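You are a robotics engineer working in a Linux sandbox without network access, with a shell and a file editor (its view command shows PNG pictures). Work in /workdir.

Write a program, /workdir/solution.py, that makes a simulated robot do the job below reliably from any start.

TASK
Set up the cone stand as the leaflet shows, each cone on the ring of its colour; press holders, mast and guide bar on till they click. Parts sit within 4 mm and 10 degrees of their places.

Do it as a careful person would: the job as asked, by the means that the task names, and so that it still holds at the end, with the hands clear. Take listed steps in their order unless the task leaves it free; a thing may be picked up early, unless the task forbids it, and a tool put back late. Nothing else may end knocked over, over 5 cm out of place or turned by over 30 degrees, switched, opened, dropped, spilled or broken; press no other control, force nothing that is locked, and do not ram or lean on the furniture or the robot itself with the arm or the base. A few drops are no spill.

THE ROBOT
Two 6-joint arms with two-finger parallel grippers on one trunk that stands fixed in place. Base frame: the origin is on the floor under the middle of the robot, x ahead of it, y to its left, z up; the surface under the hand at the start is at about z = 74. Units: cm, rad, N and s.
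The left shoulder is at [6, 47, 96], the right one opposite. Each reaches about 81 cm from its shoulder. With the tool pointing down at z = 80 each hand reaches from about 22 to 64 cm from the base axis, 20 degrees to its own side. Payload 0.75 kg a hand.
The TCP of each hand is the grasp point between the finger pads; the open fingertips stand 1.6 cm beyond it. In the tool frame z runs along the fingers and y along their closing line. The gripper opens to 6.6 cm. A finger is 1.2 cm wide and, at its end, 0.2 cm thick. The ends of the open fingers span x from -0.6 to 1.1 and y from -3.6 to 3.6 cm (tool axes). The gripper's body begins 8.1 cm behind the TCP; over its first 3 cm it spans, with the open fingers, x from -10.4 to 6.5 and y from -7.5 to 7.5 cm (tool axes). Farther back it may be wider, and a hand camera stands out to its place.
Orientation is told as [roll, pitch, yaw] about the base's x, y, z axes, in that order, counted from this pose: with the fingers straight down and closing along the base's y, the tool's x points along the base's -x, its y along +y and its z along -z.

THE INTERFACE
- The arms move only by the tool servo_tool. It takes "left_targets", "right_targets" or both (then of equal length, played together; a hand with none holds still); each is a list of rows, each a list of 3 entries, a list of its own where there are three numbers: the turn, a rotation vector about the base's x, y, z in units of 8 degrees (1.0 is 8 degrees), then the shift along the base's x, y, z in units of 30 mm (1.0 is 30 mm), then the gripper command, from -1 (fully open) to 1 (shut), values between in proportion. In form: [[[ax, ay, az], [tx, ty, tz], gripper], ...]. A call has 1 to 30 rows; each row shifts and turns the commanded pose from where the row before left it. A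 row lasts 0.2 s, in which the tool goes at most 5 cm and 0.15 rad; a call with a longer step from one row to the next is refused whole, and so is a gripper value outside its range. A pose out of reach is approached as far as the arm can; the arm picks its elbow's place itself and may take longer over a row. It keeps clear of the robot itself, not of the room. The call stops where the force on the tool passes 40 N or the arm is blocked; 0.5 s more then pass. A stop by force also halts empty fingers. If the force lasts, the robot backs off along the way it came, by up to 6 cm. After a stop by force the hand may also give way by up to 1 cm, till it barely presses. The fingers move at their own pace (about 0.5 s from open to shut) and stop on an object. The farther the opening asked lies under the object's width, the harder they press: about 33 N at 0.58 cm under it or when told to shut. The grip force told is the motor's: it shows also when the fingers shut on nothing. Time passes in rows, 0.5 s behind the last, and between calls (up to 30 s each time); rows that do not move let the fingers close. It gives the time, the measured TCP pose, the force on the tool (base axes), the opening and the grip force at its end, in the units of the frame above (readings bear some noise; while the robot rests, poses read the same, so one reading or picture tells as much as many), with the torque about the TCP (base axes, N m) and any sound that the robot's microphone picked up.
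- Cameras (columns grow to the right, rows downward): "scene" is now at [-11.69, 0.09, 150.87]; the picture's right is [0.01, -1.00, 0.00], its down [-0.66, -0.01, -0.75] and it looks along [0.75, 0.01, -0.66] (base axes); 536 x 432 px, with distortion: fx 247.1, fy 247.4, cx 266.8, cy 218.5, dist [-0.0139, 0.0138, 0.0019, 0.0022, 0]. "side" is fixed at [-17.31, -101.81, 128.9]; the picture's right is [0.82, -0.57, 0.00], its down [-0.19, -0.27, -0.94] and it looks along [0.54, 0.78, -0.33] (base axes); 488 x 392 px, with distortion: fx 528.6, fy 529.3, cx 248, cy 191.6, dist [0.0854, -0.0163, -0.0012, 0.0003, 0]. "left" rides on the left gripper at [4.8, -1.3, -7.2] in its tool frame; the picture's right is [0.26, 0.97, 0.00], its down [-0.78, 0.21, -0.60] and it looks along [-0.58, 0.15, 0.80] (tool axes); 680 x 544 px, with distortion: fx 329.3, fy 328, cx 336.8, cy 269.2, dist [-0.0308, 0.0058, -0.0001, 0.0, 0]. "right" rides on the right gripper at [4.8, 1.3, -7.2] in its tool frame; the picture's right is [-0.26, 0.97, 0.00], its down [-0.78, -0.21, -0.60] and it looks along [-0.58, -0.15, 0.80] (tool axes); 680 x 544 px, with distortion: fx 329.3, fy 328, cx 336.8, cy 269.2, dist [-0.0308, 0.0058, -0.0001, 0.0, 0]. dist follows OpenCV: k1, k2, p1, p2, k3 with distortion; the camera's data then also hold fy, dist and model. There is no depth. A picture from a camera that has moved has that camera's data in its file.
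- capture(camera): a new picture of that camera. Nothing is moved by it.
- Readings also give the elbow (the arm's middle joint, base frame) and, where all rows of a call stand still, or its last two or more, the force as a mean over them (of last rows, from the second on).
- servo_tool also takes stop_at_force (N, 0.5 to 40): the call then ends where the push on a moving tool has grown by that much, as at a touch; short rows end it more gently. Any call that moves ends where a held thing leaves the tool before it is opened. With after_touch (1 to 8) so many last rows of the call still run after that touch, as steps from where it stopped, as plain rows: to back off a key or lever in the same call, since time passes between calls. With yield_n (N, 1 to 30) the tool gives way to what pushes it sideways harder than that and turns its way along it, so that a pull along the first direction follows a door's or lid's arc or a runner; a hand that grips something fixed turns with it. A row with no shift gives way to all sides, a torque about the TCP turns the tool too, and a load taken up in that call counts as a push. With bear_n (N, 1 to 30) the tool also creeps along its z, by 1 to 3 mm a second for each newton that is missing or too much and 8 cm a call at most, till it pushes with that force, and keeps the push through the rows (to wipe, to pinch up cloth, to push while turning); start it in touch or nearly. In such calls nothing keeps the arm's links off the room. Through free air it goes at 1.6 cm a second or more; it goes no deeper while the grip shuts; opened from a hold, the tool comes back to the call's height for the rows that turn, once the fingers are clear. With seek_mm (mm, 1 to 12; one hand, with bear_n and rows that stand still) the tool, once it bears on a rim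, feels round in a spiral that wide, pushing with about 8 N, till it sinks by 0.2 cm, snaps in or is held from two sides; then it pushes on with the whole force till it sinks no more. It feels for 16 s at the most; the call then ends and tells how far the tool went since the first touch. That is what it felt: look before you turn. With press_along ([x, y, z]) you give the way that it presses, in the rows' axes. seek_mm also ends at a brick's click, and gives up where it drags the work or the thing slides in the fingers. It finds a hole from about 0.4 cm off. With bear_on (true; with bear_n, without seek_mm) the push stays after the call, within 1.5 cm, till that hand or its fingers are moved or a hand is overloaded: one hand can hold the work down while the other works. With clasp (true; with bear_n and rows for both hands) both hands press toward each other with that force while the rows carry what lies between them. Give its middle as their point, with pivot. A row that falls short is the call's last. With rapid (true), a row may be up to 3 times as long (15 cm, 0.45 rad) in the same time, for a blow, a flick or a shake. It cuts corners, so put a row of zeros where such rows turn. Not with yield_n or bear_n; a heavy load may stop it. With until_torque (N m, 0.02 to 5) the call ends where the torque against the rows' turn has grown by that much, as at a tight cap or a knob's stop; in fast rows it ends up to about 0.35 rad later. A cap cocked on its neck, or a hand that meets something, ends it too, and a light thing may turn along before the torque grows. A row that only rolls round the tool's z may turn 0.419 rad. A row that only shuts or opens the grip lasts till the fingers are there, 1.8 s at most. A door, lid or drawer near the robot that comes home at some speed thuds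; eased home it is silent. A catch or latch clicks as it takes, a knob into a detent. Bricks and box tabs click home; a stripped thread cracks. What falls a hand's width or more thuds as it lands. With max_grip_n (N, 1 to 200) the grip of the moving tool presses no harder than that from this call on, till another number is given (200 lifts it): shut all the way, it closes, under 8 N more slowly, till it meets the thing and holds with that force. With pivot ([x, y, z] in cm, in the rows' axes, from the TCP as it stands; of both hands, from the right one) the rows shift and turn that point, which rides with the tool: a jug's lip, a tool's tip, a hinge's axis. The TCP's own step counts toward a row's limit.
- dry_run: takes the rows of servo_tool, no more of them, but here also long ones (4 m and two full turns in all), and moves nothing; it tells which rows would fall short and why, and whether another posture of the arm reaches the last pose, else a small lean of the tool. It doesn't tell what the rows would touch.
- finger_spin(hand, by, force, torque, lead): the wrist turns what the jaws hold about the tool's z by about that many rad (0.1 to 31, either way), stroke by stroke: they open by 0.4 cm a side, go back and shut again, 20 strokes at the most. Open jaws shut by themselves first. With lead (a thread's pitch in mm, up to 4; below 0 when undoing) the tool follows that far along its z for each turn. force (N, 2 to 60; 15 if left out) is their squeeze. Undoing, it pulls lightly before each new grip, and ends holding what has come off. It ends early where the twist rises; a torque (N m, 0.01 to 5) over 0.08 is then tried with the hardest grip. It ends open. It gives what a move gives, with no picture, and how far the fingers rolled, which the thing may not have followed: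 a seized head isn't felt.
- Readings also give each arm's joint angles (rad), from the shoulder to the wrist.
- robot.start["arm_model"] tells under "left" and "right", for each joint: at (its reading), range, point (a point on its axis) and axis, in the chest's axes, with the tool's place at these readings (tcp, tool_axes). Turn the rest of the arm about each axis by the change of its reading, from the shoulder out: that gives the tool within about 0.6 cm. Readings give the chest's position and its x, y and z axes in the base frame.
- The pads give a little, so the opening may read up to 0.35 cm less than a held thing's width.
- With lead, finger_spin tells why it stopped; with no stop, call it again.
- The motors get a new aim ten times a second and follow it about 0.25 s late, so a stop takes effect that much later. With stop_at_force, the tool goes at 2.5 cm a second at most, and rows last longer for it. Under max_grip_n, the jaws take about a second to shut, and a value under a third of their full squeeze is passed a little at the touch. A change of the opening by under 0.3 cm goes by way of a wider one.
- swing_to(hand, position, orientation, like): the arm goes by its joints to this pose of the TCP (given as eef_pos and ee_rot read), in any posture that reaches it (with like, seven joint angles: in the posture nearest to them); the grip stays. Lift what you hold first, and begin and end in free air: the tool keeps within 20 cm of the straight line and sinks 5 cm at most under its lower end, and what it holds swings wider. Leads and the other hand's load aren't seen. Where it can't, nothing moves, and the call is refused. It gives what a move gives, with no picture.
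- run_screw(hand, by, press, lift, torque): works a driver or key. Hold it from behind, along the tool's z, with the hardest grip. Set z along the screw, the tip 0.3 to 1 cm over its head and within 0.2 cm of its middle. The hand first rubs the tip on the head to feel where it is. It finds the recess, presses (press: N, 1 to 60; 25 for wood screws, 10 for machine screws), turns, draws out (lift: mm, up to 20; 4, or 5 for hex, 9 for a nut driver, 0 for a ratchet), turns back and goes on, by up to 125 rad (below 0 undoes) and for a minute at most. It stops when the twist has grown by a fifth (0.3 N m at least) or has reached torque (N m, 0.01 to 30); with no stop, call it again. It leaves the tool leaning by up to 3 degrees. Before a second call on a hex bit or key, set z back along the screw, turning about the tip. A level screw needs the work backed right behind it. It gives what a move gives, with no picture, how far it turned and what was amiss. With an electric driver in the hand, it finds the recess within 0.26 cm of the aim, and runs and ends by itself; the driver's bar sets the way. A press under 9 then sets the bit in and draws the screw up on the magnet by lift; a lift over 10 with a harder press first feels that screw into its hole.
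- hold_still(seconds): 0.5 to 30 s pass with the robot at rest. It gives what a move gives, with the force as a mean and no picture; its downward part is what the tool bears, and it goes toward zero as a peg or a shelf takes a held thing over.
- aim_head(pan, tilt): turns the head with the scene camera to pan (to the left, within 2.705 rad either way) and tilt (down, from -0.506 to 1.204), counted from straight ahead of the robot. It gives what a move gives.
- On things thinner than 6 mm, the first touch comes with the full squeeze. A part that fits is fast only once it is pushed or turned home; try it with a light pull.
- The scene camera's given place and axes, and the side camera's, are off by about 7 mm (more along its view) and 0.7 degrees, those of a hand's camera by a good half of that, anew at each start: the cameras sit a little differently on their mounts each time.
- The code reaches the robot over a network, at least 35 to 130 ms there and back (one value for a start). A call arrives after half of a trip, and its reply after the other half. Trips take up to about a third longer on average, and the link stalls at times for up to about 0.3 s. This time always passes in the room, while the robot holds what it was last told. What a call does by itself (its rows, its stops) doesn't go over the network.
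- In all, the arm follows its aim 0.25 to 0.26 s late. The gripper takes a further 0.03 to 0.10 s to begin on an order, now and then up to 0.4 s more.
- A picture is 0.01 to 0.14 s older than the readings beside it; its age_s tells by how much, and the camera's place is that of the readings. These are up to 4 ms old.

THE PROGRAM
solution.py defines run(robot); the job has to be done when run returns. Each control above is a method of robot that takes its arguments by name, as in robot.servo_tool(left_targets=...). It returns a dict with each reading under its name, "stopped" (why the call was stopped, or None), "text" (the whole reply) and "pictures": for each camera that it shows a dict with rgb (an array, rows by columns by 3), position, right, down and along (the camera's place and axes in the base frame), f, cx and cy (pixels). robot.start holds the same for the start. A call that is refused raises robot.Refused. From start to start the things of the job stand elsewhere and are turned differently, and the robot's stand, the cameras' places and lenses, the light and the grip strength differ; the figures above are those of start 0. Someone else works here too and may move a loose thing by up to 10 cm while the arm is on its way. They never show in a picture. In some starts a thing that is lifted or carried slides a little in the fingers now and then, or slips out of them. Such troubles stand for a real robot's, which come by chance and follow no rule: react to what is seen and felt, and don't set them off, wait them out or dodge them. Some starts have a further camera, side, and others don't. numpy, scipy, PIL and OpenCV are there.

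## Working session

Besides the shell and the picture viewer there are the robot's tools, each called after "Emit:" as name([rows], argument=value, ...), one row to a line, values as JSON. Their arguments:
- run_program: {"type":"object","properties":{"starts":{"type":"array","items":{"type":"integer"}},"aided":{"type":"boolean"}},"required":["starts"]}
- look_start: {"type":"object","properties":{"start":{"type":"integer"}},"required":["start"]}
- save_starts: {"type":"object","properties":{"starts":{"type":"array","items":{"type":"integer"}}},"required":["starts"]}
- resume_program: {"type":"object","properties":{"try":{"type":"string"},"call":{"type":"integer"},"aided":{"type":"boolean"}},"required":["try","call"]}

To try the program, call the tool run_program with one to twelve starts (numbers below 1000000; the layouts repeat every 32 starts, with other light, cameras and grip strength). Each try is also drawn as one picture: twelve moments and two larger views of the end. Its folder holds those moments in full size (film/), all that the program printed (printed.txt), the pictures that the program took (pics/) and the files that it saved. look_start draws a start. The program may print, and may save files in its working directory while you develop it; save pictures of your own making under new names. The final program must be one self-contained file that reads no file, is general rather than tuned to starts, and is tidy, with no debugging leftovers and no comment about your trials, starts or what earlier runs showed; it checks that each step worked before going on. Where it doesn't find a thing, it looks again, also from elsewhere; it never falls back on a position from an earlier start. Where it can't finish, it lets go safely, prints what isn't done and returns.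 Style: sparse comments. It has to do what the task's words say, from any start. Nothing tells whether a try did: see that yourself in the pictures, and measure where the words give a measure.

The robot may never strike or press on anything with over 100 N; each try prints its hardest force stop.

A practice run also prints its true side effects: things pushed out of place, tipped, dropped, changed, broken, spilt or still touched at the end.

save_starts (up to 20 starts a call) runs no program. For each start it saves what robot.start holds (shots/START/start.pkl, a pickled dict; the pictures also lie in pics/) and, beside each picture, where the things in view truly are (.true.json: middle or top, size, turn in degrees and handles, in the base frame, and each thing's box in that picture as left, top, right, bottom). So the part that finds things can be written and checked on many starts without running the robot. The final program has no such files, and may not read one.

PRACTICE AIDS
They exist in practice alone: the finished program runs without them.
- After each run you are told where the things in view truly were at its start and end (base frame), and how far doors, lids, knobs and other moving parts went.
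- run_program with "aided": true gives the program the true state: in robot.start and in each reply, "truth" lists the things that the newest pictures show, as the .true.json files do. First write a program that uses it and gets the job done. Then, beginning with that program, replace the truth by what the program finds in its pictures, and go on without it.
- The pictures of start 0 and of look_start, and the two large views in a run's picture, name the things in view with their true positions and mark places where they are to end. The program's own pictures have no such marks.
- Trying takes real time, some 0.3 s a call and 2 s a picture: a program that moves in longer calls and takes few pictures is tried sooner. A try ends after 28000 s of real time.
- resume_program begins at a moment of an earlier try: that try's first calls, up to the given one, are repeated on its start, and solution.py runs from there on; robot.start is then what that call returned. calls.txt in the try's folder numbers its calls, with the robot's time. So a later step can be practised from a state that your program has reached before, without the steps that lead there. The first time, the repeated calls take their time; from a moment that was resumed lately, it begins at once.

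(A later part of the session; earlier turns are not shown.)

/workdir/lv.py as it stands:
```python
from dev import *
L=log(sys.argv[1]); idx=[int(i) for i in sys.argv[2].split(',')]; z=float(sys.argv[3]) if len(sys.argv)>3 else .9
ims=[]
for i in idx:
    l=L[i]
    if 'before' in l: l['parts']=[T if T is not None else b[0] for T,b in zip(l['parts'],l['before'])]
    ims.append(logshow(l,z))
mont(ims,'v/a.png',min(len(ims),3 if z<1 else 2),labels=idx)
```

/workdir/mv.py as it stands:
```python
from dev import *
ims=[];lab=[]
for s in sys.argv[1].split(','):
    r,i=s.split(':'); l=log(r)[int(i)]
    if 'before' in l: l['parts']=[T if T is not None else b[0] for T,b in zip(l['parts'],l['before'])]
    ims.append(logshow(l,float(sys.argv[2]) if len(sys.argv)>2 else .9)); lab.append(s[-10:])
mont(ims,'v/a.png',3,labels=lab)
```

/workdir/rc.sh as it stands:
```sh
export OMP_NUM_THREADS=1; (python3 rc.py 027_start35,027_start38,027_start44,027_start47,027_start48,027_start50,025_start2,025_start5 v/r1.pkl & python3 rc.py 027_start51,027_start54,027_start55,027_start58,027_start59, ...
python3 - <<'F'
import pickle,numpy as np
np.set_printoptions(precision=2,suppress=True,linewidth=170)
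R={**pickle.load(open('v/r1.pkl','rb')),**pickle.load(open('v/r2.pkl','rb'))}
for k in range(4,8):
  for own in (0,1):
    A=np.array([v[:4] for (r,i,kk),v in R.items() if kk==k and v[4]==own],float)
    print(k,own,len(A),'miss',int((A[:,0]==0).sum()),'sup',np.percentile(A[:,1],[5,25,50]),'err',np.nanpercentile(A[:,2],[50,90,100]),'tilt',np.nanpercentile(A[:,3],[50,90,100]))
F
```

Emit:
run_program(starts=[67,88,87,82,64,65,72,78,81,89,92,93], aided=true)

```text
start 67: the program ran to its end; ended at 697 s after 287 calls; force stops 0; side effects: none; picture: runs/028_start67/film.png
truly, at the start (base frame, cm): overlock cone middle [44.8, -35.4, 76.4], turned 17.0 degrees; overlock cone middle [51.0, 26.1, 80.6], turned 155.0 degrees; overlock cone middle [62.5, -30.3, 76.3], turned 48.0 degrees; overlock cone middle [30.1, 41.4, 79.3], turned -37.0 degrees; cone holder middle [52.9, 34.6, 77.4], turned -74.0 degrees; cone holder middle [42.5, 34.1, 77.4], turned 142.0 degrees; cone holder middle [44.7, -17.8, 77.4], turned 106.0 degrees; cone holder middle [28.3, -20.3, 77.4], turned -172.0 degrees; stand mast middle [37.5, 5.6, 76.6], turned -119.0 degrees; guide bar middle [29.5, 13.3, 76.1], turned -88.0 degrees; cone stand board middle [42.5, 5.5, 75.3], turned -90.0 degrees; stand base middle [48.0, 5.5, 78.3], turned -90.0 degrees
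truly, at the end (base frame, cm): overlock cone middle [47.9, 17.5, 83.2], turned 61.0 degrees; overlock cone middle [47.8, 10.3, 83.1], turned -68.0 degrees; overlock cone middle [47.9, 0.8, 83.1], turned 66.0 degrees; overlock cone middle [47.9, -6.4, 83.2], turned 5.0 degrees; cone holder middle [48.0, 10.3, 79.6], turned -12.0 degrees; cone holder middle [48.0, 17.5, 79.7], turned -37.0 degrees; cone holder middle [47.9, -6.5, 79.7], turned 12.0 degrees; cone holder middle [48.0, 0.7, 79.6], turned 102.0 degrees; stand mast middle [48.0, 5.5, 90.3], turned -92.0 degrees; guide bar middle [48.0, 5.5, 102.8], turned -91.0 degrees
The cone stand is set up.
sim 696 real 920 cpu 66 looks 71 fmax 11

start 88: the program ran to its end; ended at 733 s after 296 calls; force stops 0; side effects: none; picture: runs/028_start88/film.png
truly, at the start (base frame, cm): overlock cone middle [51.1, -17.2, 80.6], turned -98.0 degrees; overlock cone middle [69.8, 36.9, 76.3], turned -87.0 degrees; overlock cone middle [52.8, -34.7, 76.4], turned 177.0 degrees; overlock cone middle [52.3, 33.0, 80.6], turned 74.0 degrees; cone holder middle [61.0, 25.6, 77.4], turned -177.0 degrees; cone holder middle [31.1, 24.5, 76.9], turned -33.0 degrees; cone holder middle [39.8, -18.2, 77.4], turned 180.0 degrees; cone holder middle [64.0, -24.6, 76.9], turned 103.0 degrees; stand mast middle [42.5, 5.6, 76.6], turned -121.0 degrees; guide bar middle [36.7, 5.5, 76.3], turned -90.0 degrees; cone stand board middle [47.5, 5.5, 75.3], turned -90.0 degrees; stand base middle [53.0, 5.5, 78.3], turned -90.0 degrees
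truly, at the end (base frame, cm): overlock cone middle [53.0, 17.6, 83.1], turned -81.0 degrees; overlock cone middle [53.1, 10.4, 83.1], turned -27.0 degrees; overlock cone middle [52.9, 0.6, 83.1], turned -48.0 degrees; overlock cone middle [52.9, -6.5, 83.1], turned 140.0 degrees; cone holder middle [53.0, 17.5, 79.6], turned 171.0 degrees; cone holder middle [53.0, 10.3, 79.6], turned 91.0 degrees; cone holder middle [53.0, -6.5, 79.6], turned -106.0 degrees; cone holder middle [53.0, 0.7, 79.6], turned 172.0 degrees; stand mast middle [53.0, 5.5, 90.3], turned 89.0 degrees; guide bar middle [53.0, 5.5, 102.8], turned -89.0 degrees
The cone stand is set up.
sim 733 real 985 cpu 70 looks 75 fmax 14

start 87: the program ran to its end; ended at 664 s after 283 calls; force stops 0; side effects: none; picture: runs/028_start87/film.png
truly, at the start (base frame, cm): overlock cone middle [59.7, -19.2, 80.6], turned 121.0 degrees; overlock cone middle [40.1, 32.9, 80.6], turned -148.0 degrees; overlock cone middle [37.8, -14.1, 80.6], turned -169.0 degrees; overlock cone middle [58.1, 33.1, 80.6], turned -126.0 degrees; cone holder middle [31.0, 36.2, 76.9], turned 157.0 degrees; cone holder middle [49.1, 38.4, 76.8], turned -22.0 degrees; cone holder middle [30.4, -0.2, 76.8], turned 2.0 degrees; cone holder middle [39.1, -27.7, 76.8], turned 119.0 degrees; stand mast middle [42.5, 5.6, 76.6], turned -118.0 degrees; guide bar middle [36.7, 5.5, 76.3], turned -90.0 degrees; cone stand board middle [47.5, 5.5, 75.3], turned -90.0 degrees; stand base middle [53.0, 5.5, 78.3], turned -90.0 degrees
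truly, at the end (base frame, cm): overlock cone middle [53.0, 17.5, 83.2], turned -154.0 degrees; overlock cone middle [53.1, 10.3, 83.1], turned 136.0 degrees; overlock cone middle [53.1, 0.6, 83.1], turned -28.0 degrees; overlock cone middle [53.0, -6.6, 83.2], turned 130.0 degrees; cone holder middle [53.0, 10.3, 79.6], turned -77.0 degrees; cone holder middle [53.0, 17.5, 79.7], turned -144.0 degrees; cone holder middle [53.0, 0.7, 79.6], turned 95.0 degrees; cone holder middle [53.0, -6.5, 79.7], turned -111.0 degrees; stand mast middle [53.0, 5.5, 90.3], turned -90.0 degrees; guide bar middle [53.0, 5.5, 102.8], turned -90.0 degrees
The cone stand is set up.
sim 664 real 897 cpu 61 looks 70 fmax 13

start 82: the program ran to its end; ended at 803 s after 339 calls; force stops 0; side effects: none; picture: runs/028_start82/film.png
truly, at the start (base frame, cm): overlock cone middle [54.3, -28.9, 79.3], turned 82.0 degrees; overlock cone middle [47.3, 34.5, 80.6], turned 35.0 degrees; overlock cone middle [34.8, -18.9, 80.6], turned -148.0 degrees; overlock cone middle [35.7, 30.6, 80.6], turned 145.0 degrees; cone holder middle [57.9, 35.3, 77.4], turned -151.0 degrees; cone holder middle [30.6, 7.4, 76.8], turned -96.0 degrees; cone holder middle [65.0, -21.2, 76.7], turned -146.0 degrees; cone holder middle [44.7, -29.6, 76.1], turned 57.0 degrees; stand mast middle [42.5, 5.6, 76.6], turned -107.0 degrees; guide bar middle [36.7, 5.5, 76.3], turned -90.0 degrees; cone stand board middle [47.5, 5.5, 75.3], turned -90.0 degrees; stand base middle [53.0, 5.5, 78.3], turned -90.0 degrees
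truly, at the end (base frame, cm): overlock cone middle [53.0, 17.6, 83.1], turned 86.0 degrees; overlock cone middle [53.0, 10.2, 83.1], turned -78.0 degrees; overlock cone middle [53.0, 0.8, 83.1], turned 120.0 degrees; overlock cone middle [53.0, -6.4, 83.1], turned 10.0 degrees; cone holder middle [53.0, 17.5, 79.6], turned -90.0 degrees; cone holder middle [53.0, 10.3, 79.6], turned 66.0 degrees; cone holder middle [53.0, 0.7, 79.6], turned -87.0 degrees; cone holder middle [53.0, -6.5, 79.6], turned -49.0 degrees; stand mast middle [53.0, 5.5, 90.3], turned -90.0 degrees; guide bar middle [53.0, 5.5, 102.8], turned -90.0 degrees
Trouble: the guide bar has turned in the hand
The cone stand is set up.
sim 803 real 1140 cpu 90 looks 86 fmax 14

start 64: the program ran to its end; ended at 596 s after 264 calls; force stops 0; side effects: none; picture: runs/028_start64/film.png
truly, at the start (base frame, cm): overlock cone middle [43.2, -35.3, 79.3], turned 91.0 degrees; overlock cone middle [52.7, 30.9, 80.6], turned -54.0 degrees; overlock cone middle [54.6, -34.8, 79.3], turned 179.0 degrees; overlock cone middle [40.7, 39.7, 76.3], turned -165.0 degrees; cone holder middle [64.0, 32.7, 77.0], turned -106.0 degrees; cone holder middle [41.8, 21.5, 77.4], turned 23.0 degrees; cone holder middle [42.5, -24.0, 77.4], turned -57.0 degrees; cone holder middle [65.0, -27.4, 77.4], turned -111.0 degrees; stand mast middle [47.5, 0.6, 76.6], turned -116.0 degrees; guide bar middle [41.7, 0.5, 76.3], turned -90.0 degrees; cone stand board middle [52.5, 0.5, 75.3], turned -90.0 degrees; stand base middle [58.0, 0.5, 78.3], turned -90.0 degrees
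truly, at the end (base frame, cm): overlock cone middle [57.9, 12.6, 83.1], turned 122.0 degrees; overlock cone middle [58.0, 5.3, 83.1], turned -13.0 degrees; overlock cone middle [58.1, -4.2, 83.1], turned -50.0 degrees; overlock cone middle [58.0, -11.3, 83.1], turned -64.0 degrees; cone holder middle [58.0, 12.5, 79.6], turned 173.0 degrees; cone holder middle [58.0, 5.3, 79.6], turned -127.0 degrees; cone holder middle [58.0, -4.3, 79.6], turned 88.0 degrees; cone holder middle [58.0, -11.5, 79.6], turned -98.0 degrees; stand mast middle [52.2, 1.0, 76.0], turned 174.0 degrees; guide bar middle [41.7, 0.5, 76.3], turned -90.0 degrees
Trouble: the mast slipped out of the hand
Trouble: no grip on the mast
Trouble: no grip on the mast
Trouble: the hand missed the mast
Trouble: no grip on the mast
Trouble: no grip on the mast
Not fitted: the mast, the guide bar
sim 596 real 777 cpu 56 looks 63 fmax 12

start 65: the program ran to its end; ended at 827 s after 336 calls; force stops 0; side effects: none; picture: runs/028_start65/film.png
truly, at the start (base frame, cm): overlock cone middle [62.1, -34.6, 76.4], turned 31.0 degrees; overlock cone middle [46.6, 24.7, 79.3], turned 136.0 degrees; overlock cone middle [31.9, -34.9, 80.6], turned -96.0 degrees; overlock cone middle [37.7, 25.0, 79.3], turned -10.0 degrees; cone holder middle [40.7, 11.3, 77.4], turned 179.0 degrees; cone holder middle [28.1, 9.6, 77.4], turned -52.0 degrees; cone holder middle [35.4, -44.7, 76.1], turned -34.0 degrees; cone holder middle [46.7, -43.5, 76.1], turned -85.0 degrees; stand mast middle [32.5, -9.4, 76.6], turned -115.0 degrees; guide bar middle [26.7, -9.5, 76.3], turned -90.0 degrees; cone stand board middle [37.5, -9.5, 75.3], turned -90.0 degrees; stand base middle [43.0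, -9.5, 78.3], turned -90.0 degrees; cone stand leaflet middle [65.8, -2.5, 87.3], turned -91.0 degrees
truly, at the end (base frame, cm): overlock cone middle [42.8, 2.5, 83.1], turned -28.0 degrees; overlock cone middle [43.0, -4.7, 83.1], turned -138.0 degrees; overlock cone middle [42.9, -14.3, 83.1], turned -96.0 degrees; overlock cone middle [43.0, -21.5, 83.1], turned 63.0 degrees; cone holder middle [43.0, 2.6, 79.6], turned -89.0 degrees; cone holder middle [43.0, -4.6, 79.6], turned 52.0 degrees; cone holder middle [43.0, -14.2, 79.6], turned -67.0 degrees; cone holder middle [43.0, -21.4, 79.6], turned -54.0 degrees; stand mast middle [43.0, -9.4, 90.3], turned 91.0 degrees; guide bar middle [43.0, -9.4, 102.8], turned -90.0 degrees
Trouble: the red cone slipped out of the hand
Trouble: the yellow cone slipped out of the hand
The cone stand is set up.
sim 827 real 1102 cpu 107 looks 88 fmax 12

start 72: the program ran to its end; ended at 719 s after 295 calls; force stops 0; side effects: none; picture: runs/028_start72/film.png
truly, at the start (base frame, cm): overlock cone middle [70.2, -19.4, 76.4], turned 43.0 degrees; overlock cone middle [47.1, 32.4, 80.6], turned -113.0 degrees; overlock cone middle [46.0, -28.5, 79.3], turned 58.0 degrees; overlock cone middle [40.6, 41.0, 79.3], turned -68.0 degrees; cone holder middle [30.3, 27.5, 76.8], turned -26.0 degrees; cone holder middle [31.1, 17.8, 76.9], turned 2.0 degrees; cone holder middle [50.4, -17.4, 77.4], turned -135.0 degrees; cone holder middle [31.1, -15.1, 76.9], turned 144.0 degrees; stand mast middle [42.5, 5.6, 76.6], turned -115.0 degrees; guide bar middle [36.7, 5.5, 76.3], turned -90.0 degrees; cone stand board middle [47.5, 5.5, 75.3], turned -90.0 degrees; stand base middle [53.0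, 5.5, 78.3], turned -90.0 degrees
truly, at the end (base frame, cm): overlock cone middle [53.1, 17.4, 83.1], turned -18.0 degrees; overlock cone middle [53.0, 10.3, 83.1], turned 143.0 degrees; overlock cone middle [52.9, 0.6, 83.1], turned -7.0 degrees; overlock cone middle [53.1, -6.5, 83.1], turned 9.0 degrees; cone holder middle [53.0, 17.5, 79.6], turned 137.0 degrees; cone holder middle [53.0, 10.3, 79.6], turned 137.0 degrees; cone holder middle [53.0, -6.5, 79.6], turned -45.0 degrees; cone holder middle [53.0, 0.7, 79.6], turned 28.0 degrees; stand mast middle [53.0, 5.5, 90.3], turned 89.0 degrees; guide bar middle [53.0, 5.5, 102.8], turned -90.0 degrees
The cone stand is set up.
sim 719 real 989 cpu 67 looks 72 fmax 14

start 78: the program ran to its end; ended at 931 s after 373 calls; force stops 0; side effects: none; picture: runs/028_start78/film.png
truly, at the start (base frame, cm): overlock cone middle [55.9, -14.7, 80.6], turned 90.0 degrees; overlock cone middle [52.8, 39.8, 79.3], turned 28.0 degrees; overlock cone middle [40.6, -12.4, 80.6], turned -147.0 degrees; overlock cone middle [43.6, 27.1, 80.6], turned 68.0 degrees; cone holder middle [37.7, 38.4, 76.8], turned -35.0 degrees; cone holder middle [55.8, 25.1, 77.4], turned 177.0 degrees; cone holder middle [35.7, -20.6, 76.8], turned -70.0 degrees; cone holder middle [47.3, -28.0, 76.1], turned 34.0 degrees; stand mast middle [47.5, 5.6, 76.6], turned -110.0 degrees; guide bar middle [37.7, 6.5, 76.1], turned -90.0 degrees; cone stand board middle [52.5, 5.5, 75.3], turned -90.0 degrees; stand base middle [58.0, 5.5, 78.3], turned -90.0 degrees
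truly, at the end (base frame, cm): overlock cone middle [58.0, 17.5, 83.1], turned -147.0 degrees; overlock cone middle [58.0, 10.3, 83.1], turned 102.0 degrees; overlock cone middle [57.8, 0.7, 83.1], turned -93.0 degrees; overlock cone middle [58.0, -6.4, 83.1], turned 125.0 degrees; cone holder middle [58.0, 10.4, 79.6], turned 114.0 degrees; cone holder middle [58.0, 17.6, 79.6], turned -151.0 degrees; cone holder middle [58.0, 0.8, 79.6], turned 161.0 degrees; cone holder middle [58.0, -6.4, 79.6], turned 105.0 degrees; stand mast middle [58.0, 5.6, 90.3], turned 92.0 degrees; guide bar middle [58.0, 5.6, 102.8], turned -89.0 degrees
Trouble: the mast slipped out of the hand
Trouble: the left arm can't reach
The cone stand is set up.
sim 931 real 1396 cpu 93 looks 97 fmax 16

start 81: the program ran to its end; ended at 701 s after 294 calls; force stops 0; side effects: none; picture: runs/028_start81/film.png
truly, at the start (base frame, cm): overlock cone middle [57.0, -29.3, 80.6], turned -90.0 degrees; overlock cone middle [48.3, 34.5, 79.3], turned -162.0 degrees; overlock cone middle [46.1, -30.3, 80.6], turned -180.0 degrees; overlock cone middle [59.9, 28.3, 80.6], turned 64.0 degrees; cone holder middle [35.0, 24.7, 77.4], turned -2.0 degrees; cone holder middle [37.0, 36.6, 76.1], turned 172.0 degrees; cone holder middle [33.6, -15.8, 77.4], turned 85.0 degrees; cone holder middle [45.1, -23.2, 77.4], turned -77.0 degrees; stand mast middle [42.5, 0.6, 76.6], turned -125.0 degrees; guide bar middle [31.4, 4.3, 75.0], turned 85.0 degrees; cone stand board middle [47.5, 0.5, 75.3], turned -90.0 degrees; stand base middle [53.0, 0.5, 78.3], turned -90.0 degrees
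truly, at the end (base frame, cm): overlock cone middle [52.9, 12.4, 83.1], turned -116.0 degrees; overlock cone middle [53.0, 5.2, 83.1], turned 20.0 degrees; overlock cone middle [53.1, -4.3, 83.1], turned 1.0 degrees; overlock cone middle [53.0, -11.4, 83.1], turned -21.0 degrees; cone holder middle [52.9, 5.3, 79.6], turned -136.0 degrees; cone holder middle [52.9, 12.5, 79.6], turned 51.0 degrees; cone holder middle [53.0, -4.3, 79.6], turned -128.0 degrees; cone holder middle [53.0, -11.5, 79.6], turned 60.0 degrees; stand mast middle [53.0, 0.5, 90.3], turned 88.0 degrees; guide bar middle [53.0, 0.5, 102.8], turned 91.0 degrees
The cone stand is set up.
sim 701 real 959 cpu 67 looks 73 fmax 19

start 89: the program ran to its end; ended at 895 s after 347 calls; force stops 0; side effects: none; picture: runs/028_start89/film.png
truly, at the start (base frame, cm): overlock cone middle [58.0, -21.0, 80.6], turned -90.0 degrees; overlock cone middle [57.0, 29.1, 80.6], turned 65.0 degrees; overlock cone middle [41.0, -18.0, 80.6], turned 60.0 degrees; overlock cone middle [44.0, 37.1, 79.3], turned -170.0 degrees; cone holder middle [33.1, 28.9, 77.4], turned -48.0 degrees; cone holder middle [46.6, 22.0, 77.4], turned -22.0 degrees; cone holder middle [45.0, -34.7, 76.1], turned 150.0 degrees; cone holder middle [33.1, -29.9, 77.4], turned 58.0 degrees; stand mast middle [42.5, 0.6, 76.6], turned -120.0 degrees; guide bar middle [36.7, 0.5, 76.3], turned -90.0 degrees; stand base middle [53.0, 0.5, 78.3], turned -90.0 degrees; cone stand board middle [47.5, 0.5, 75.3], turned -90.0 degrees
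truly, at the end (base frame, cm): overlock cone middle [52.9, 12.5, 83.1], turned -13.0 degrees; overlock cone middle [52.9, 5.3, 83.1], turned 90.0 degrees; overlock cone middle [53.0, -4.2, 83.1], turned -163.0 degrees; overlock cone middle [53.0, -11.6, 83.2], turned 57.0 degrees; cone holder middle [52.9, 5.3, 79.6], turned 160.0 degrees; cone holder middle [52.9, 12.5, 79.6], turned 78.0 degrees; cone holder middle [53.0, -11.5, 79.7], turned -43.0 degrees; cone holder middle [53.0, -4.3, 79.6], turned -4.0 degrees; stand mast middle [52.9, 0.5, 90.3], turned 91.0 degrees; guide bar middle [52.9, 0.5, 102.8], turned -89.0 degrees
Trouble: the right arm was stopped: out of reach
Trouble: the right arm can't reach
The cone stand is set up.
sim 895 real 1225 cpu 95 looks 90 fmax 12

start 92: the program ran to its end; ended at 696 s after 294 calls; force stops 0; side effects: none; picture: runs/028_start92/film.png
truly, at the start (base frame, cm): overlock cone middle [70.4, -16.3, 76.4], turned 92.0 degrees; overlock cone middle [54.5, 31.4, 80.6], turned 85.0 degrees; overlock cone middle [44.5, -24.1, 79.3], turned -24.0 degrees; overlock cone middle [50.2, 45.7, 79.3], turned -71.0 degrees; cone holder middle [38.5, 33.4, 77.4], turned -104.0 degrees; cone holder middle [61.9, 40.0, 77.4], turned 12.0 degrees; cone holder middle [51.9, -11.3, 77.4], turned 100.0 degrees; cone holder middle [32.8, -7.0, 77.4], turned -5.0 degrees; stand mast middle [42.5, 10.6, 76.6], turned -120.0 degrees; guide bar middle [31.6, 12.8, 74.9], turned -90.0 degrees; cone stand board middle [47.5, 10.5, 75.3], turned -90.0 degrees; stand base middle [53.0, 10.5, 78.3], turned -90.0 degrees
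truly, at the end (base frame, cm): overlock cone middle [52.9, 22.5, 83.2], turned 68.0 degrees; overlock cone middle [53.1, 15.3, 83.2], turned -108.0 degrees; overlock cone middle [52.9, 5.6, 83.1], turned 98.0 degrees; overlock cone middle [52.9, -1.5, 83.1], turned -26.0 degrees; cone holder middle [53.0, 22.5, 79.7], turned -168.0 degrees; cone holder middle [53.0, 15.3, 79.7], turned -16.0 degrees; cone holder middle [53.0, -1.5, 79.6], turned 147.0 degrees; cone holder middle [53.0, 5.7, 79.6], turned 7.0 degrees; stand mast middle [53.0, 10.5, 90.3], turned -92.0 degrees; guide bar middle [53.0, 10.5, 102.8], turned 90.0 degrees
The cone stand is set up.
sim 696 real 928 cpu 68 looks 76 fmax 15

start 93: the program ran to its end; ended at 732 s after 301 calls; force stops 0; side effects: none; picture: runs/028_start93/film.png
truly, at the start (base frame, cm): overlock cone middle [70.7, -21.8, 76.3], turned -105.0 degrees; overlock cone middle [51.3, 34.8, 80.6], turned -81.0 degrees; overlock cone middle [47.8, -34.9, 76.4], turned 43.0 degrees; overlock cone middle [59.9, 45.3, 76.4], turned 90.0 degrees; cone holder middle [32.6, 32.0, 77.4], turned 111.0 degrees; cone holder middle [54.7, 27.2, 77.4], turned -176.0 degrees; cone holder middle [45.4, -16.7, 77.4], turned 79.0 degrees; cone holder middle [33.4, -22.0, 77.4], turned 20.0 degrees; stand mast middle [42.5, 5.6, 76.6], turned -117.0 degrees; guide bar middle [28.9, 8.2, 74.8], turned -85.0 degrees; cone stand board middle [47.5, 5.5, 75.3], turned -90.0 degrees; stand base middle [53.0, 5.5, 78.3], turned -90.0 degrees
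truly, at the end (base frame, cm): overlock cone middle [52.9, 17.6, 83.1], turned -99.0 degrees; overlock cone middle [53.0, 10.3, 83.1], turned -20.0 degrees; overlock cone middle [53.0, 0.8, 83.1], turned 1.0 degrees; overlock cone middle [52.9, -6.6, 83.1], turned 148.0 degrees; cone holder middle [53.0, 10.3, 79.6], turned -158.0 degrees; cone holder middle [53.0, 17.5, 79.6], turned 108.0 degrees; cone holder middle [53.0, -6.5, 79.6], turned -28.0 degrees; cone holder middle [53.0, 0.7, 79.6], turned -68.0 degrees; stand mast middle [53.0, 5.5, 90.3], turned -91.0 degrees; guide bar middle [53.0, 5.5, 102.8], turned 88.0 degrees
The cone stand is set up.
sim 732 real 979 cpu 62 looks 75 fmax 13
```

```bash
cd /workdir
tail -n 62 runs/028_start64/trace.txt | sed 's/ base \[.*//' | cut -c1-170
```

```text
  look 46 right base True 0.05 0.1 blu+0.94 mas+0.91 0.7s
        blu true [47.3, 5.4, 91.9] tilt 53/53 err [-0.29  0.14 -0.06]
    slide right: F [-3.6, -2.6, -0.4] gap 6.58
    slide right: F [0.5, -1.9, 2.4] gap 6.58
    slide left: F [-1.7, 0.6, 0.1] gap 6.59
  look 47 right base True 0.05 0.1 blu+0.97 mas+0.92 gui+0.60 1.5s
        blu true [47.1, 5.8, 91.7] tilt 52/52 err [-0.29  0.13 -0.04]
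[204 t456 r627] insert right the blue cone
  look 48 right base True 0.01 0.1 blu+0.81 0.4s
        blu true [57.7, -11.0, 88.7] tilt 2/2 err [-0.19  0.14  0.08]
    slide right: F [6.2, 3.9, -0.6] gap 4.09 off [-0.26  0.23  4.41] true [57.8, -11.2, 87.5] tilt 1/0 err [-0.2   0.13 -0.01]
    lower right the blue cone: F [1.8, 1.4, -1.8] gap 4.09 off [-0.31 -0.05  3.02] true [57.9, -11.5, 86.1] tilt 1/1 err [-0.28  0.2  -0.  ]
  look 49 right base True 0.03 0.0 blu+0.78 0.2s
        blu true [57.9, -11.5, 86.1] tilt 1/1 err [-0.28  0.19  0.02]
    slide right: F [-4.1, -3.5, -1.6] gap 4.09 off [-0.13  0.06  0.08] true [57.9, -11.4, 83.1] tilt 0/0 err [-0.27  0.16  0.06]
    press right the blue cone right: F [-4.1, -3.5, -1.6] gap 4.09 off [-0.13  0.06  0.08] true [57.9, -11.4, 83.1] tilt 0/0 err [-0.27  0.16  0.06]
    slide right: F [1.4, 1.1, -0.2] gap 6.2
[219 t490 r666] inspect the blue cone right
  look 50 right base True 0.02 0.1 blu+0.67 0.5s
        blu true [58.0, -11.3, 83.1] tilt 0/0 err [-0.2   0.14  0.05]
    choose_grip the mast: 1.66 left pinch [-0.13  0.48  9.  ] z [ 0.26 -0.97 -0.  ] toolz [ 0.25 -0.01 -0.97]
[221 t496 r672] take left the mast
  look 51 left base True 0.11 0.1 mas+0.94 gui+0.67 2.0s
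        mas true [47.5, 0.6, 76.6] tilt 90/89 err [-0.24  0.27 -0.06]
    slide left: F [3.0, -3.5, 0.5] gap 3.41
    slide left: F [3.9, -3.8, -1.2] gap 3.41
    >> heard None stopped stopped in row 8 (left hand): the held thing left the tool; the commanded pose is now the measured one
Trouble: the mast slipped out of the hand
[229 t515 r696] search 
  look 52 scene
  look 53 right base True 0.05 0.1 gui+0.93 0.2s
      new mas true [52.2, 1.0, 76.0] tilt 91/89 err [-0.13  0.11  0.29]
Trouble: no grip on the mast
[234 t527 r709] search 
  look 54 scene
  look 55 right base True 0.04 0.1 gui+0.93 0.2s
      new mas true [52.2, 1.0, 76.0] tilt 91/89 err [-0.1   0.11  0.28]
Trouble: no grip on the mast
[239 t538 r721] search 
  look 56 scene
  look 57 right base True 0.03 0.1 gui+0.95 0.2s
      new mas true [52.2, 1.0, 76.0] tilt 91/88 err [ 26.56 -20.03   0.04]
    choose_grip the mast: 0.43 right pinch [ 0.25  0.43 19.  ] z [-0.41 -0.71 -0.57] toolz [ 0.55  0.41 -0.73]
[244 t549 r732] take right the mast
  look 58 right base None 0.0 0.0 mas-0.60 1.2s
        mas true [52.2, 1.0, 76.0] tilt 91/88 err [ 26.56 -20.03   0.04]
    slide right: F [5.1, 2.0, -0.3] gap 3.39
    slide right: F [-4.8, -1.9, 0.5] gap 3.39
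Trouble: the hand missed the mast
[253 t568 r749] search 
  look 59 scene
  look 60 right base True 0.03 0.0 gui+0.93 0.3s
      new mas true [52.2, 1.0, 76.0] tilt 91/89 err [-0.09  0.16  0.22]
Trouble: no grip on the mast
[258 t580 r762] search 
  look 61 scene
  look 62 right base True 0.03 0.0 gui+0.93 0.2s
      new mas true [52.2, 1.0, 76.0] tilt 91/89 err [-0.1   0.12  0.27]
Trouble: no grip on the mast
[263 t591 r773] finish 
Not fitted: the mast, the guide bar
sim 596 real 777 cpu 56 looks 63 fmax 12
```

```bash
cd /workdir; python3 lv.py 028_start64 51,53,57,58 .9 2>&1 | tail -3
```

```text
(no output)
```

View /workdir/v/a.png

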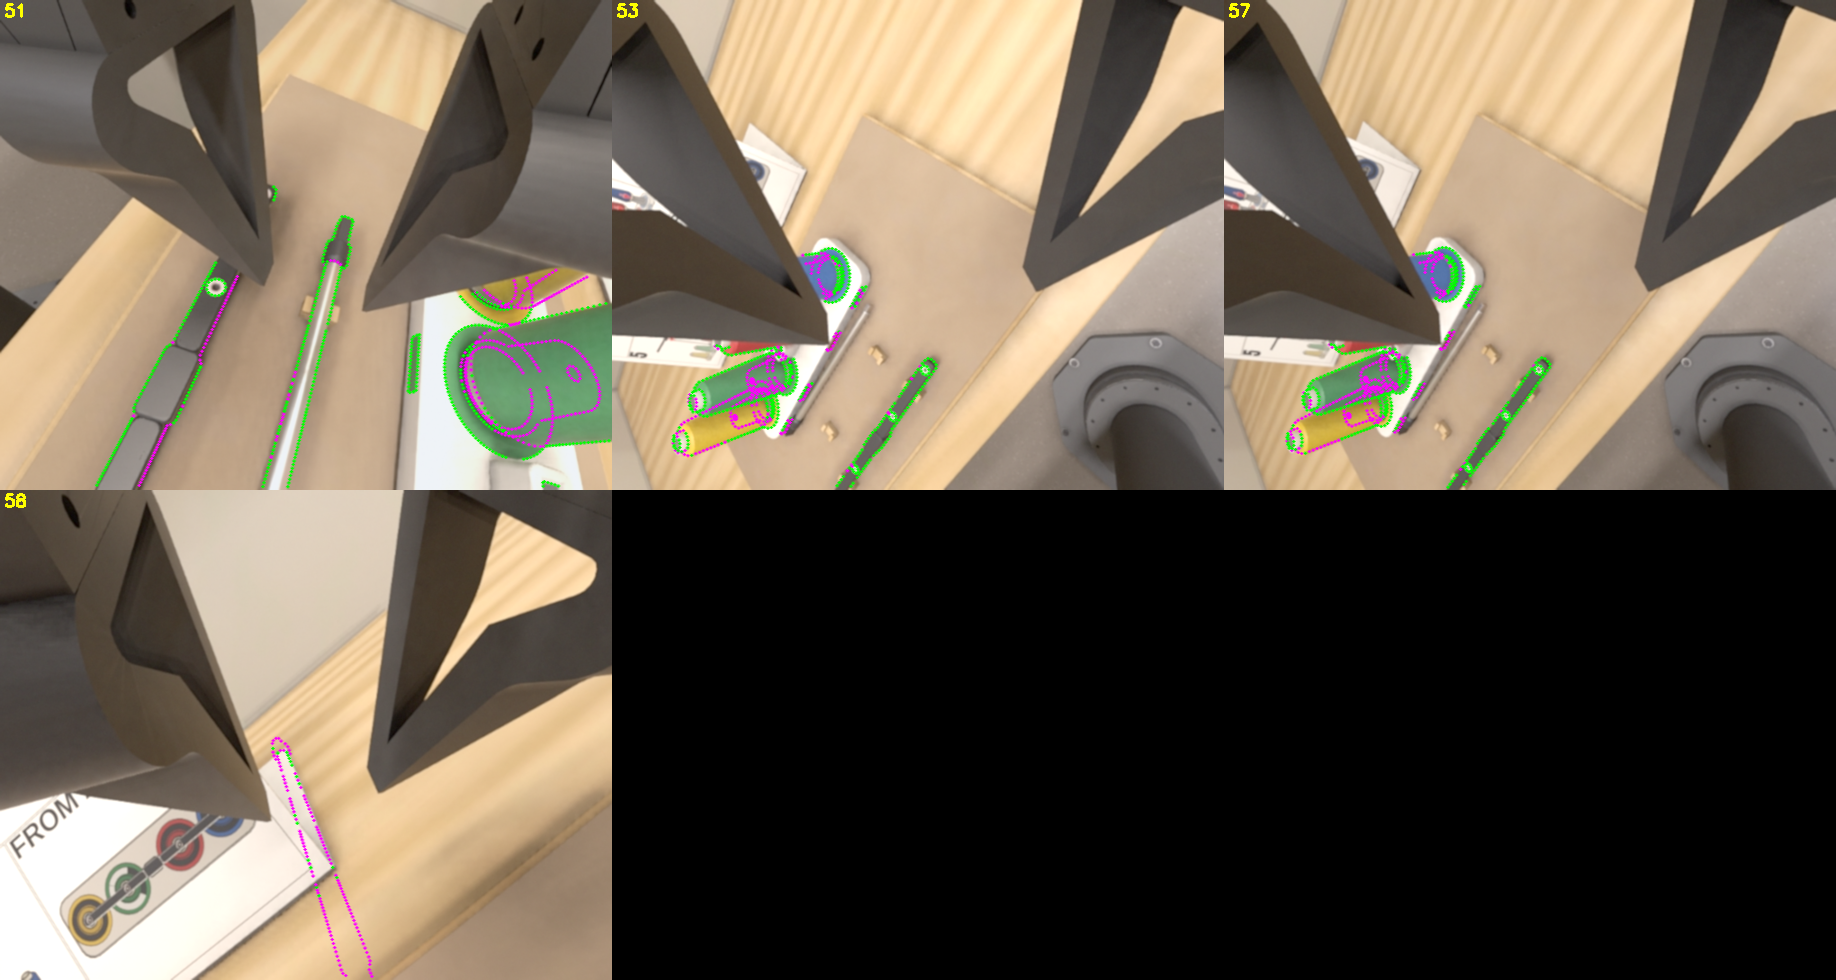

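```bash
cd /workdir; sed -n 221,232p runs/028_start64/calls.txt | cut -c1-260; ls runs/028_start64; grep -B9 -A6 "mast slipped" runs/028_start78/trace.txt runs/025_start24/trace.txt | sed 's/ base \[.*//; s/^runs.*trace.txt.//' | cut -c1-170; grep -h "held thing left" runs/02[4-8]*/trace.txt | cut -c1-70
```

```text
221 495.7 s servo_tool
222 501.1 s servo_tool
223 501.1 s capture
224 505.7 s servo_tool
225 507.7 s servo_tool
226 509.2 s servo_tool
227 510.6 s servo_tool
228 513.3 s servo_tool
229 515.3 s hold_still
230 520.9 s servo_tool
231 522.0 s aim_head
232 522.0 s capture
calls.txt
film
film.png
log.pkl
moves.pkl
pics
printed.txt
solution.py
states.pkl
trace.txt
  look 54 left base True 0.06 0.1 mas+0.99 0.7s
        mas true [47.5, 5.7, 76.6] tilt 90/90 err [-0.19 -0.42 -0.06]
    slide left: F [3.4, -4.2, -1.1] gap 3.36
    slide left: F [1.9, -3.2, -0.3] gap 3.36
    slide left: F [1.5, 0.3, -1.8] gap 0.88
  look 55 left base True 0.04 0.1 mas+0.98 0.2s
        mas true [47.4, 5.6, 80.7] tilt 90/90 err [-0.22 -0.3  -0.06]
[226 t526 r760] insert left the mast
    >> heard thud stopped stopped in row 30 (left hand): the held thing left the tool; the commanded pose is now the measured one
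Trouble: the mast slipped out of the hand
[228 t536 r770] search 
  look 56 scene
  look 57 right base True 0.05 0.1  0.1s
      new gui true [37.7, 6.5, 76.1] tilt 0/2 err [-0.2  -0.28  0.01]
  look 58 right base True 0.04 0.1 gui+0.78 0.3s
  look 59 right base True 0.03 0.1 gui+0.75 0.4s
--
  look 63 left base True 0.11 0.1 yel+0.54 0.5s
        yel true [53.1, 17.6, 83.1] tilt 0/1 err [ 0.53 -0.33 -0.01]
    choose_grip the mast: 3.34 right pinch [ 0.   0.  16.5] z [-0.   -0.91 -0.42] toolz [ 0.02  0.41 -0.91]
[245 t576 r734] take right the mast
  look 64 right base True 0.02 0.0 mas+0.98 gui+0.70 2.8s
        mas true [42.5, 5.6, 76.6] tilt 90/90 err [ 0.6  -0.15 -0.07]
    slide right: F [3.0, 2.0, 0.6] gap 3.41
    slide right: F [-3.1, -3.2, 0.5] gap 3.41
    >> heard None stopped stopped in row 8 (right hand): the held thing left the tool; the commanded pose is now the measured one
Trouble: the mast slipped out of the hand
[252 t594 r757] search 
  look 65 scene
  look 66 right base True 0.05 0.1 gui+0.85 0.3s
      new mas true [42.5, 5.3, 76.6] tilt 90/89 err [ 0.67 -0.16 -0.12]
    choose_grip the mast: 2.09 left pinch [-0.13  0.48 16.5 ] z [ 0.26 -0.97 -0.  ] toolz [ 0.21 -0.01 -0.98]
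[258 t612 r773] take left the mast
    >> heard None stopped stopped in row 8 (left hand): the held thing
    >> heard thud stopped stopped in row 15 (left hand): the held thin
    >> heard None stopped stopped in row 8 (left hand): the held thing
    >> heard None stopped stopped in row 8 (right hand): the held thin
    >> heard None stopped stopped in row 10 (left hand): the held thin
    >> heard None stopped stopped in row 8 (left hand): the held thing
    >> heard None stopped stopped in row 17 (left hand): the held thin
    >> heard snap stopped stopped in row 13 (left hand): the held thin
    >> heard None stopped stopped in row 8 (right hand): the held thin
    >> heard None stopped stopped in row 8 (right hand): the held thin
    >> heard None stopped stopped in row 8 (left hand): the held thing
    >> heard None stopped stopped in row 11 (right hand): the held thi
    >> heard None stopped stopped in row 8 (right hand): the held thin
    >> heard thud stopped stopped in row 30 (left hand): the held thin
```

```bash
cd /workdir; grep -B7 -A7 "can't reach\|stopped: out" runs/028_start89/trace.txt | sed 's/ base \[.*//' | cut -c1-150; echo ......; grep -B8 -A5 "can't reach" runs/028_start78/trace.txt | sed 's/ base \[.*//' | cut -c1-150; echo ....; grep -B12 -A3 "turned in the hand" runs/028_start82/trace.txt | sed 's/ base \[.*//' | cut -c1-150
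```

```text
    push 4: F [-0.2, -2.6, 1.6] moved [-0.13 -0.19 -1.22]
    lower right the yellow cone: F [-0.2, -2.6, 1.6] gap 4.03 off [-0.37 -0.32  2.31] true [52.6, 12.2, 85.1] tilt 2/2 err [0.6  0.27 0.29]
  look 44 left base True 0.01 0.0 yel+0.74 gre+0.94 mas+0.92 0.6s
        yel true [52.6, 12.2, 85.1] tilt 2/0 err [ 0.54  0.15 -0.03]
    slide right: F [-2.4, -5.2, -0.3] gap 4.03 off [-0.07 -0.1   0.56] true [52.7, 12.4, 83.6] tilt 2/1 err [0.6  0.14 0.04]
    >> out of reach
    push 3: F [1.1, 0.9, 1.7] moved [ 0.06 -0.16 -0.31]
Trouble: the right arm was stopped: out of reach
  look 45 right base None 0.0 0.0 yel+0.71 gre+0.91 0.6s
        yel true [52.5, 12.0, 87.3] tilt 3/4 err [ 0.61  0.22 -0.08]
[177 t427 r594] insert right the yellow cone
  look 46 right base None 0.0 0.0 yel+0.54 gre+0.94 2.2s
        yel true [52.6, 12.3, 87.1] tilt 1/1 err [ 0.44  0.17 -0.06]
  look 47 left base True 0.07 0.1 yel+0.78 gre+0.89 mas+0.96 gui+0.95 0.5s
        yel true [52.6, 12.2, 87.0] tilt 1/1 err [0.51 0.22 0.  ]
Trouble: the right arm can't reach
  look 48 right base None 0.0 0.0 yel+0.54 gre+0.94 1.9s
        yel true [52.3, 11.9, 88.2] tilt 1/1 err [0.63 0.37 0.55]
[185 t451 r626] hand_over right the yellow cone
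  look 49 right base True 0.03 0.1 yel+0.62 mas+0.99 1.1s
        yel true [35.3, -10.6, 89.6] tilt 44/44 err [ 0.42  0.13 -0.  ]
[190 t469 r646] take left the yellow cone
  look 50 left base True 0.07 0.1 yel+0.80 red+0.80 mas+0.97 gui+0.93 1.0s
......
        mas true [57.4, 7.4, 91.7] tilt 12/12 err [ 0.19 -0.48 -0.22]
    slide left: F [3.9, -3.3, 0.7] gap 0.9 off [-1.49 -0.73  3.54] true [57.3, 7.3, 93.8] tilt 12/13 err [ 0.2  -0.53 -0.26]
  look 70 left base None 0.0 0.0 mas+0.78 0.7s
        mas true [57.3, 7.3, 93.8] tilt 12/13 err [-0.01 -0.73 -0.78]
  look 71 right base True 0.01 0.0 mas+0.98 2.6s
        mas true [57.3, 7.3, 93.8] tilt 12/12 err [ 0.1  -0.48 -0.  ]
  look 72 right base True 0.05 0.1 mas+0.81 0.4s
        mas true [57.3, 7.3, 93.9] tilt 12/12 err [-0.09 -0.4   0.08]
Trouble: the left arm can't reach
  look 73 left base None 0.0 0.0 mas+0.73 0.4s
        mas true [57.3, 7.3, 93.9] tilt 12/12 err [ 0.3  -0.23 -0.  ]
[284 t682 r1008] hand_over left the mast
  look 74 left base None 0.0 0.0 mas+0.60 0.5s
        mas true [40.7, -11.5, 92.3] tilt 56/52 err [ 0.03  0.5  -0.69]
....
  look 68 right base True 0.03 0.0 gui+0.84 4.3s
        gui true [52.8, 5.8, 103.7] tilt 16/16 err [ 0.38  0.52 -0.08]
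        seated mas True [np.float64(0.95)] true [53.0, 5.5, 90.3] tilt 0/0 err [ 0.37  0.51 -0.05]
    slide left: F [-1.5, 0.5, -1.5] gap 1.18 off [-0.02  0.22  2.41] true [52.9, 6.0, 105.5] tilt 20/16 err [ 0.35  0.4  -0.37]
  look 69 left base True 0.11 0.1 gui+0.85 0.7s
        gui true [52.9, 6.0, 105.6] tilt 20/21 err [ 0.34  0.67 -0.1 ]
  look 70 right base True 0.06 0.1 gui+0.97 0.4s
        gui true [52.8, 6.0, 105.6] tilt 20/20 err [0.43 0.59 0.01]
        seated mas True [np.float64(0.93)] true [53.0, 5.5, 90.3] tilt 0/0 err [ 0.39  0.61 -0.07]
  look 71 right base True 0.04 0.1 gui+0.83 1.6s
        gui true [52.8, 6.0, 105.6] tilt 20/20 err [ 0.36  0.55 -0.02]
        seated mas True [np.float64(0.95)] true [53.0, 5.5, 90.3] tilt 0/0 err [ 0.39  0.63 -0.1 ]
Trouble: the guide bar has turned in the hand
  look 72 left base True 0.03 0.1 gui+0.84 0.2s
        gui true [52.8, 6.0, 105.7] tilt 20/20 err [ 0.41  0.66 -0.04]
[291 t675 r951] hand_over left the guide bar
```

```bash
cd /workdir && ls src && wc -l src/* && cat mk.sh && ls runs | tail -5
```

```text
a_math.py
b_vision.py
c_models.py
c_parts.py
d_arm.py
e_space.py
f_plan.py
g_find.py
h_job.py
i_job.py
    88 src/a_math.py
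   311 src/b_vision.py
   137 src/c_models.py
   129 src/c_parts.py
   283 src/d_arm.py
   118 src/e_space.py
   169 src/f_plan.py
   220 src/g_find.py
   319 src/h_job.py
   456 src/i_job.py
  2230 total
#!/bin/bash
# mk.sh -> traced build; mk.sh final -> plain build
if [ "$1" = final ]; then cat src/*.py > solution.py; else cat src/*.py xlib.py $1 > solution.py; fi
python3 -c "import ast;ast.parse(open('solution.py').read())"
028_start87
028_start88
028_start89
028_start92
028_start93
```

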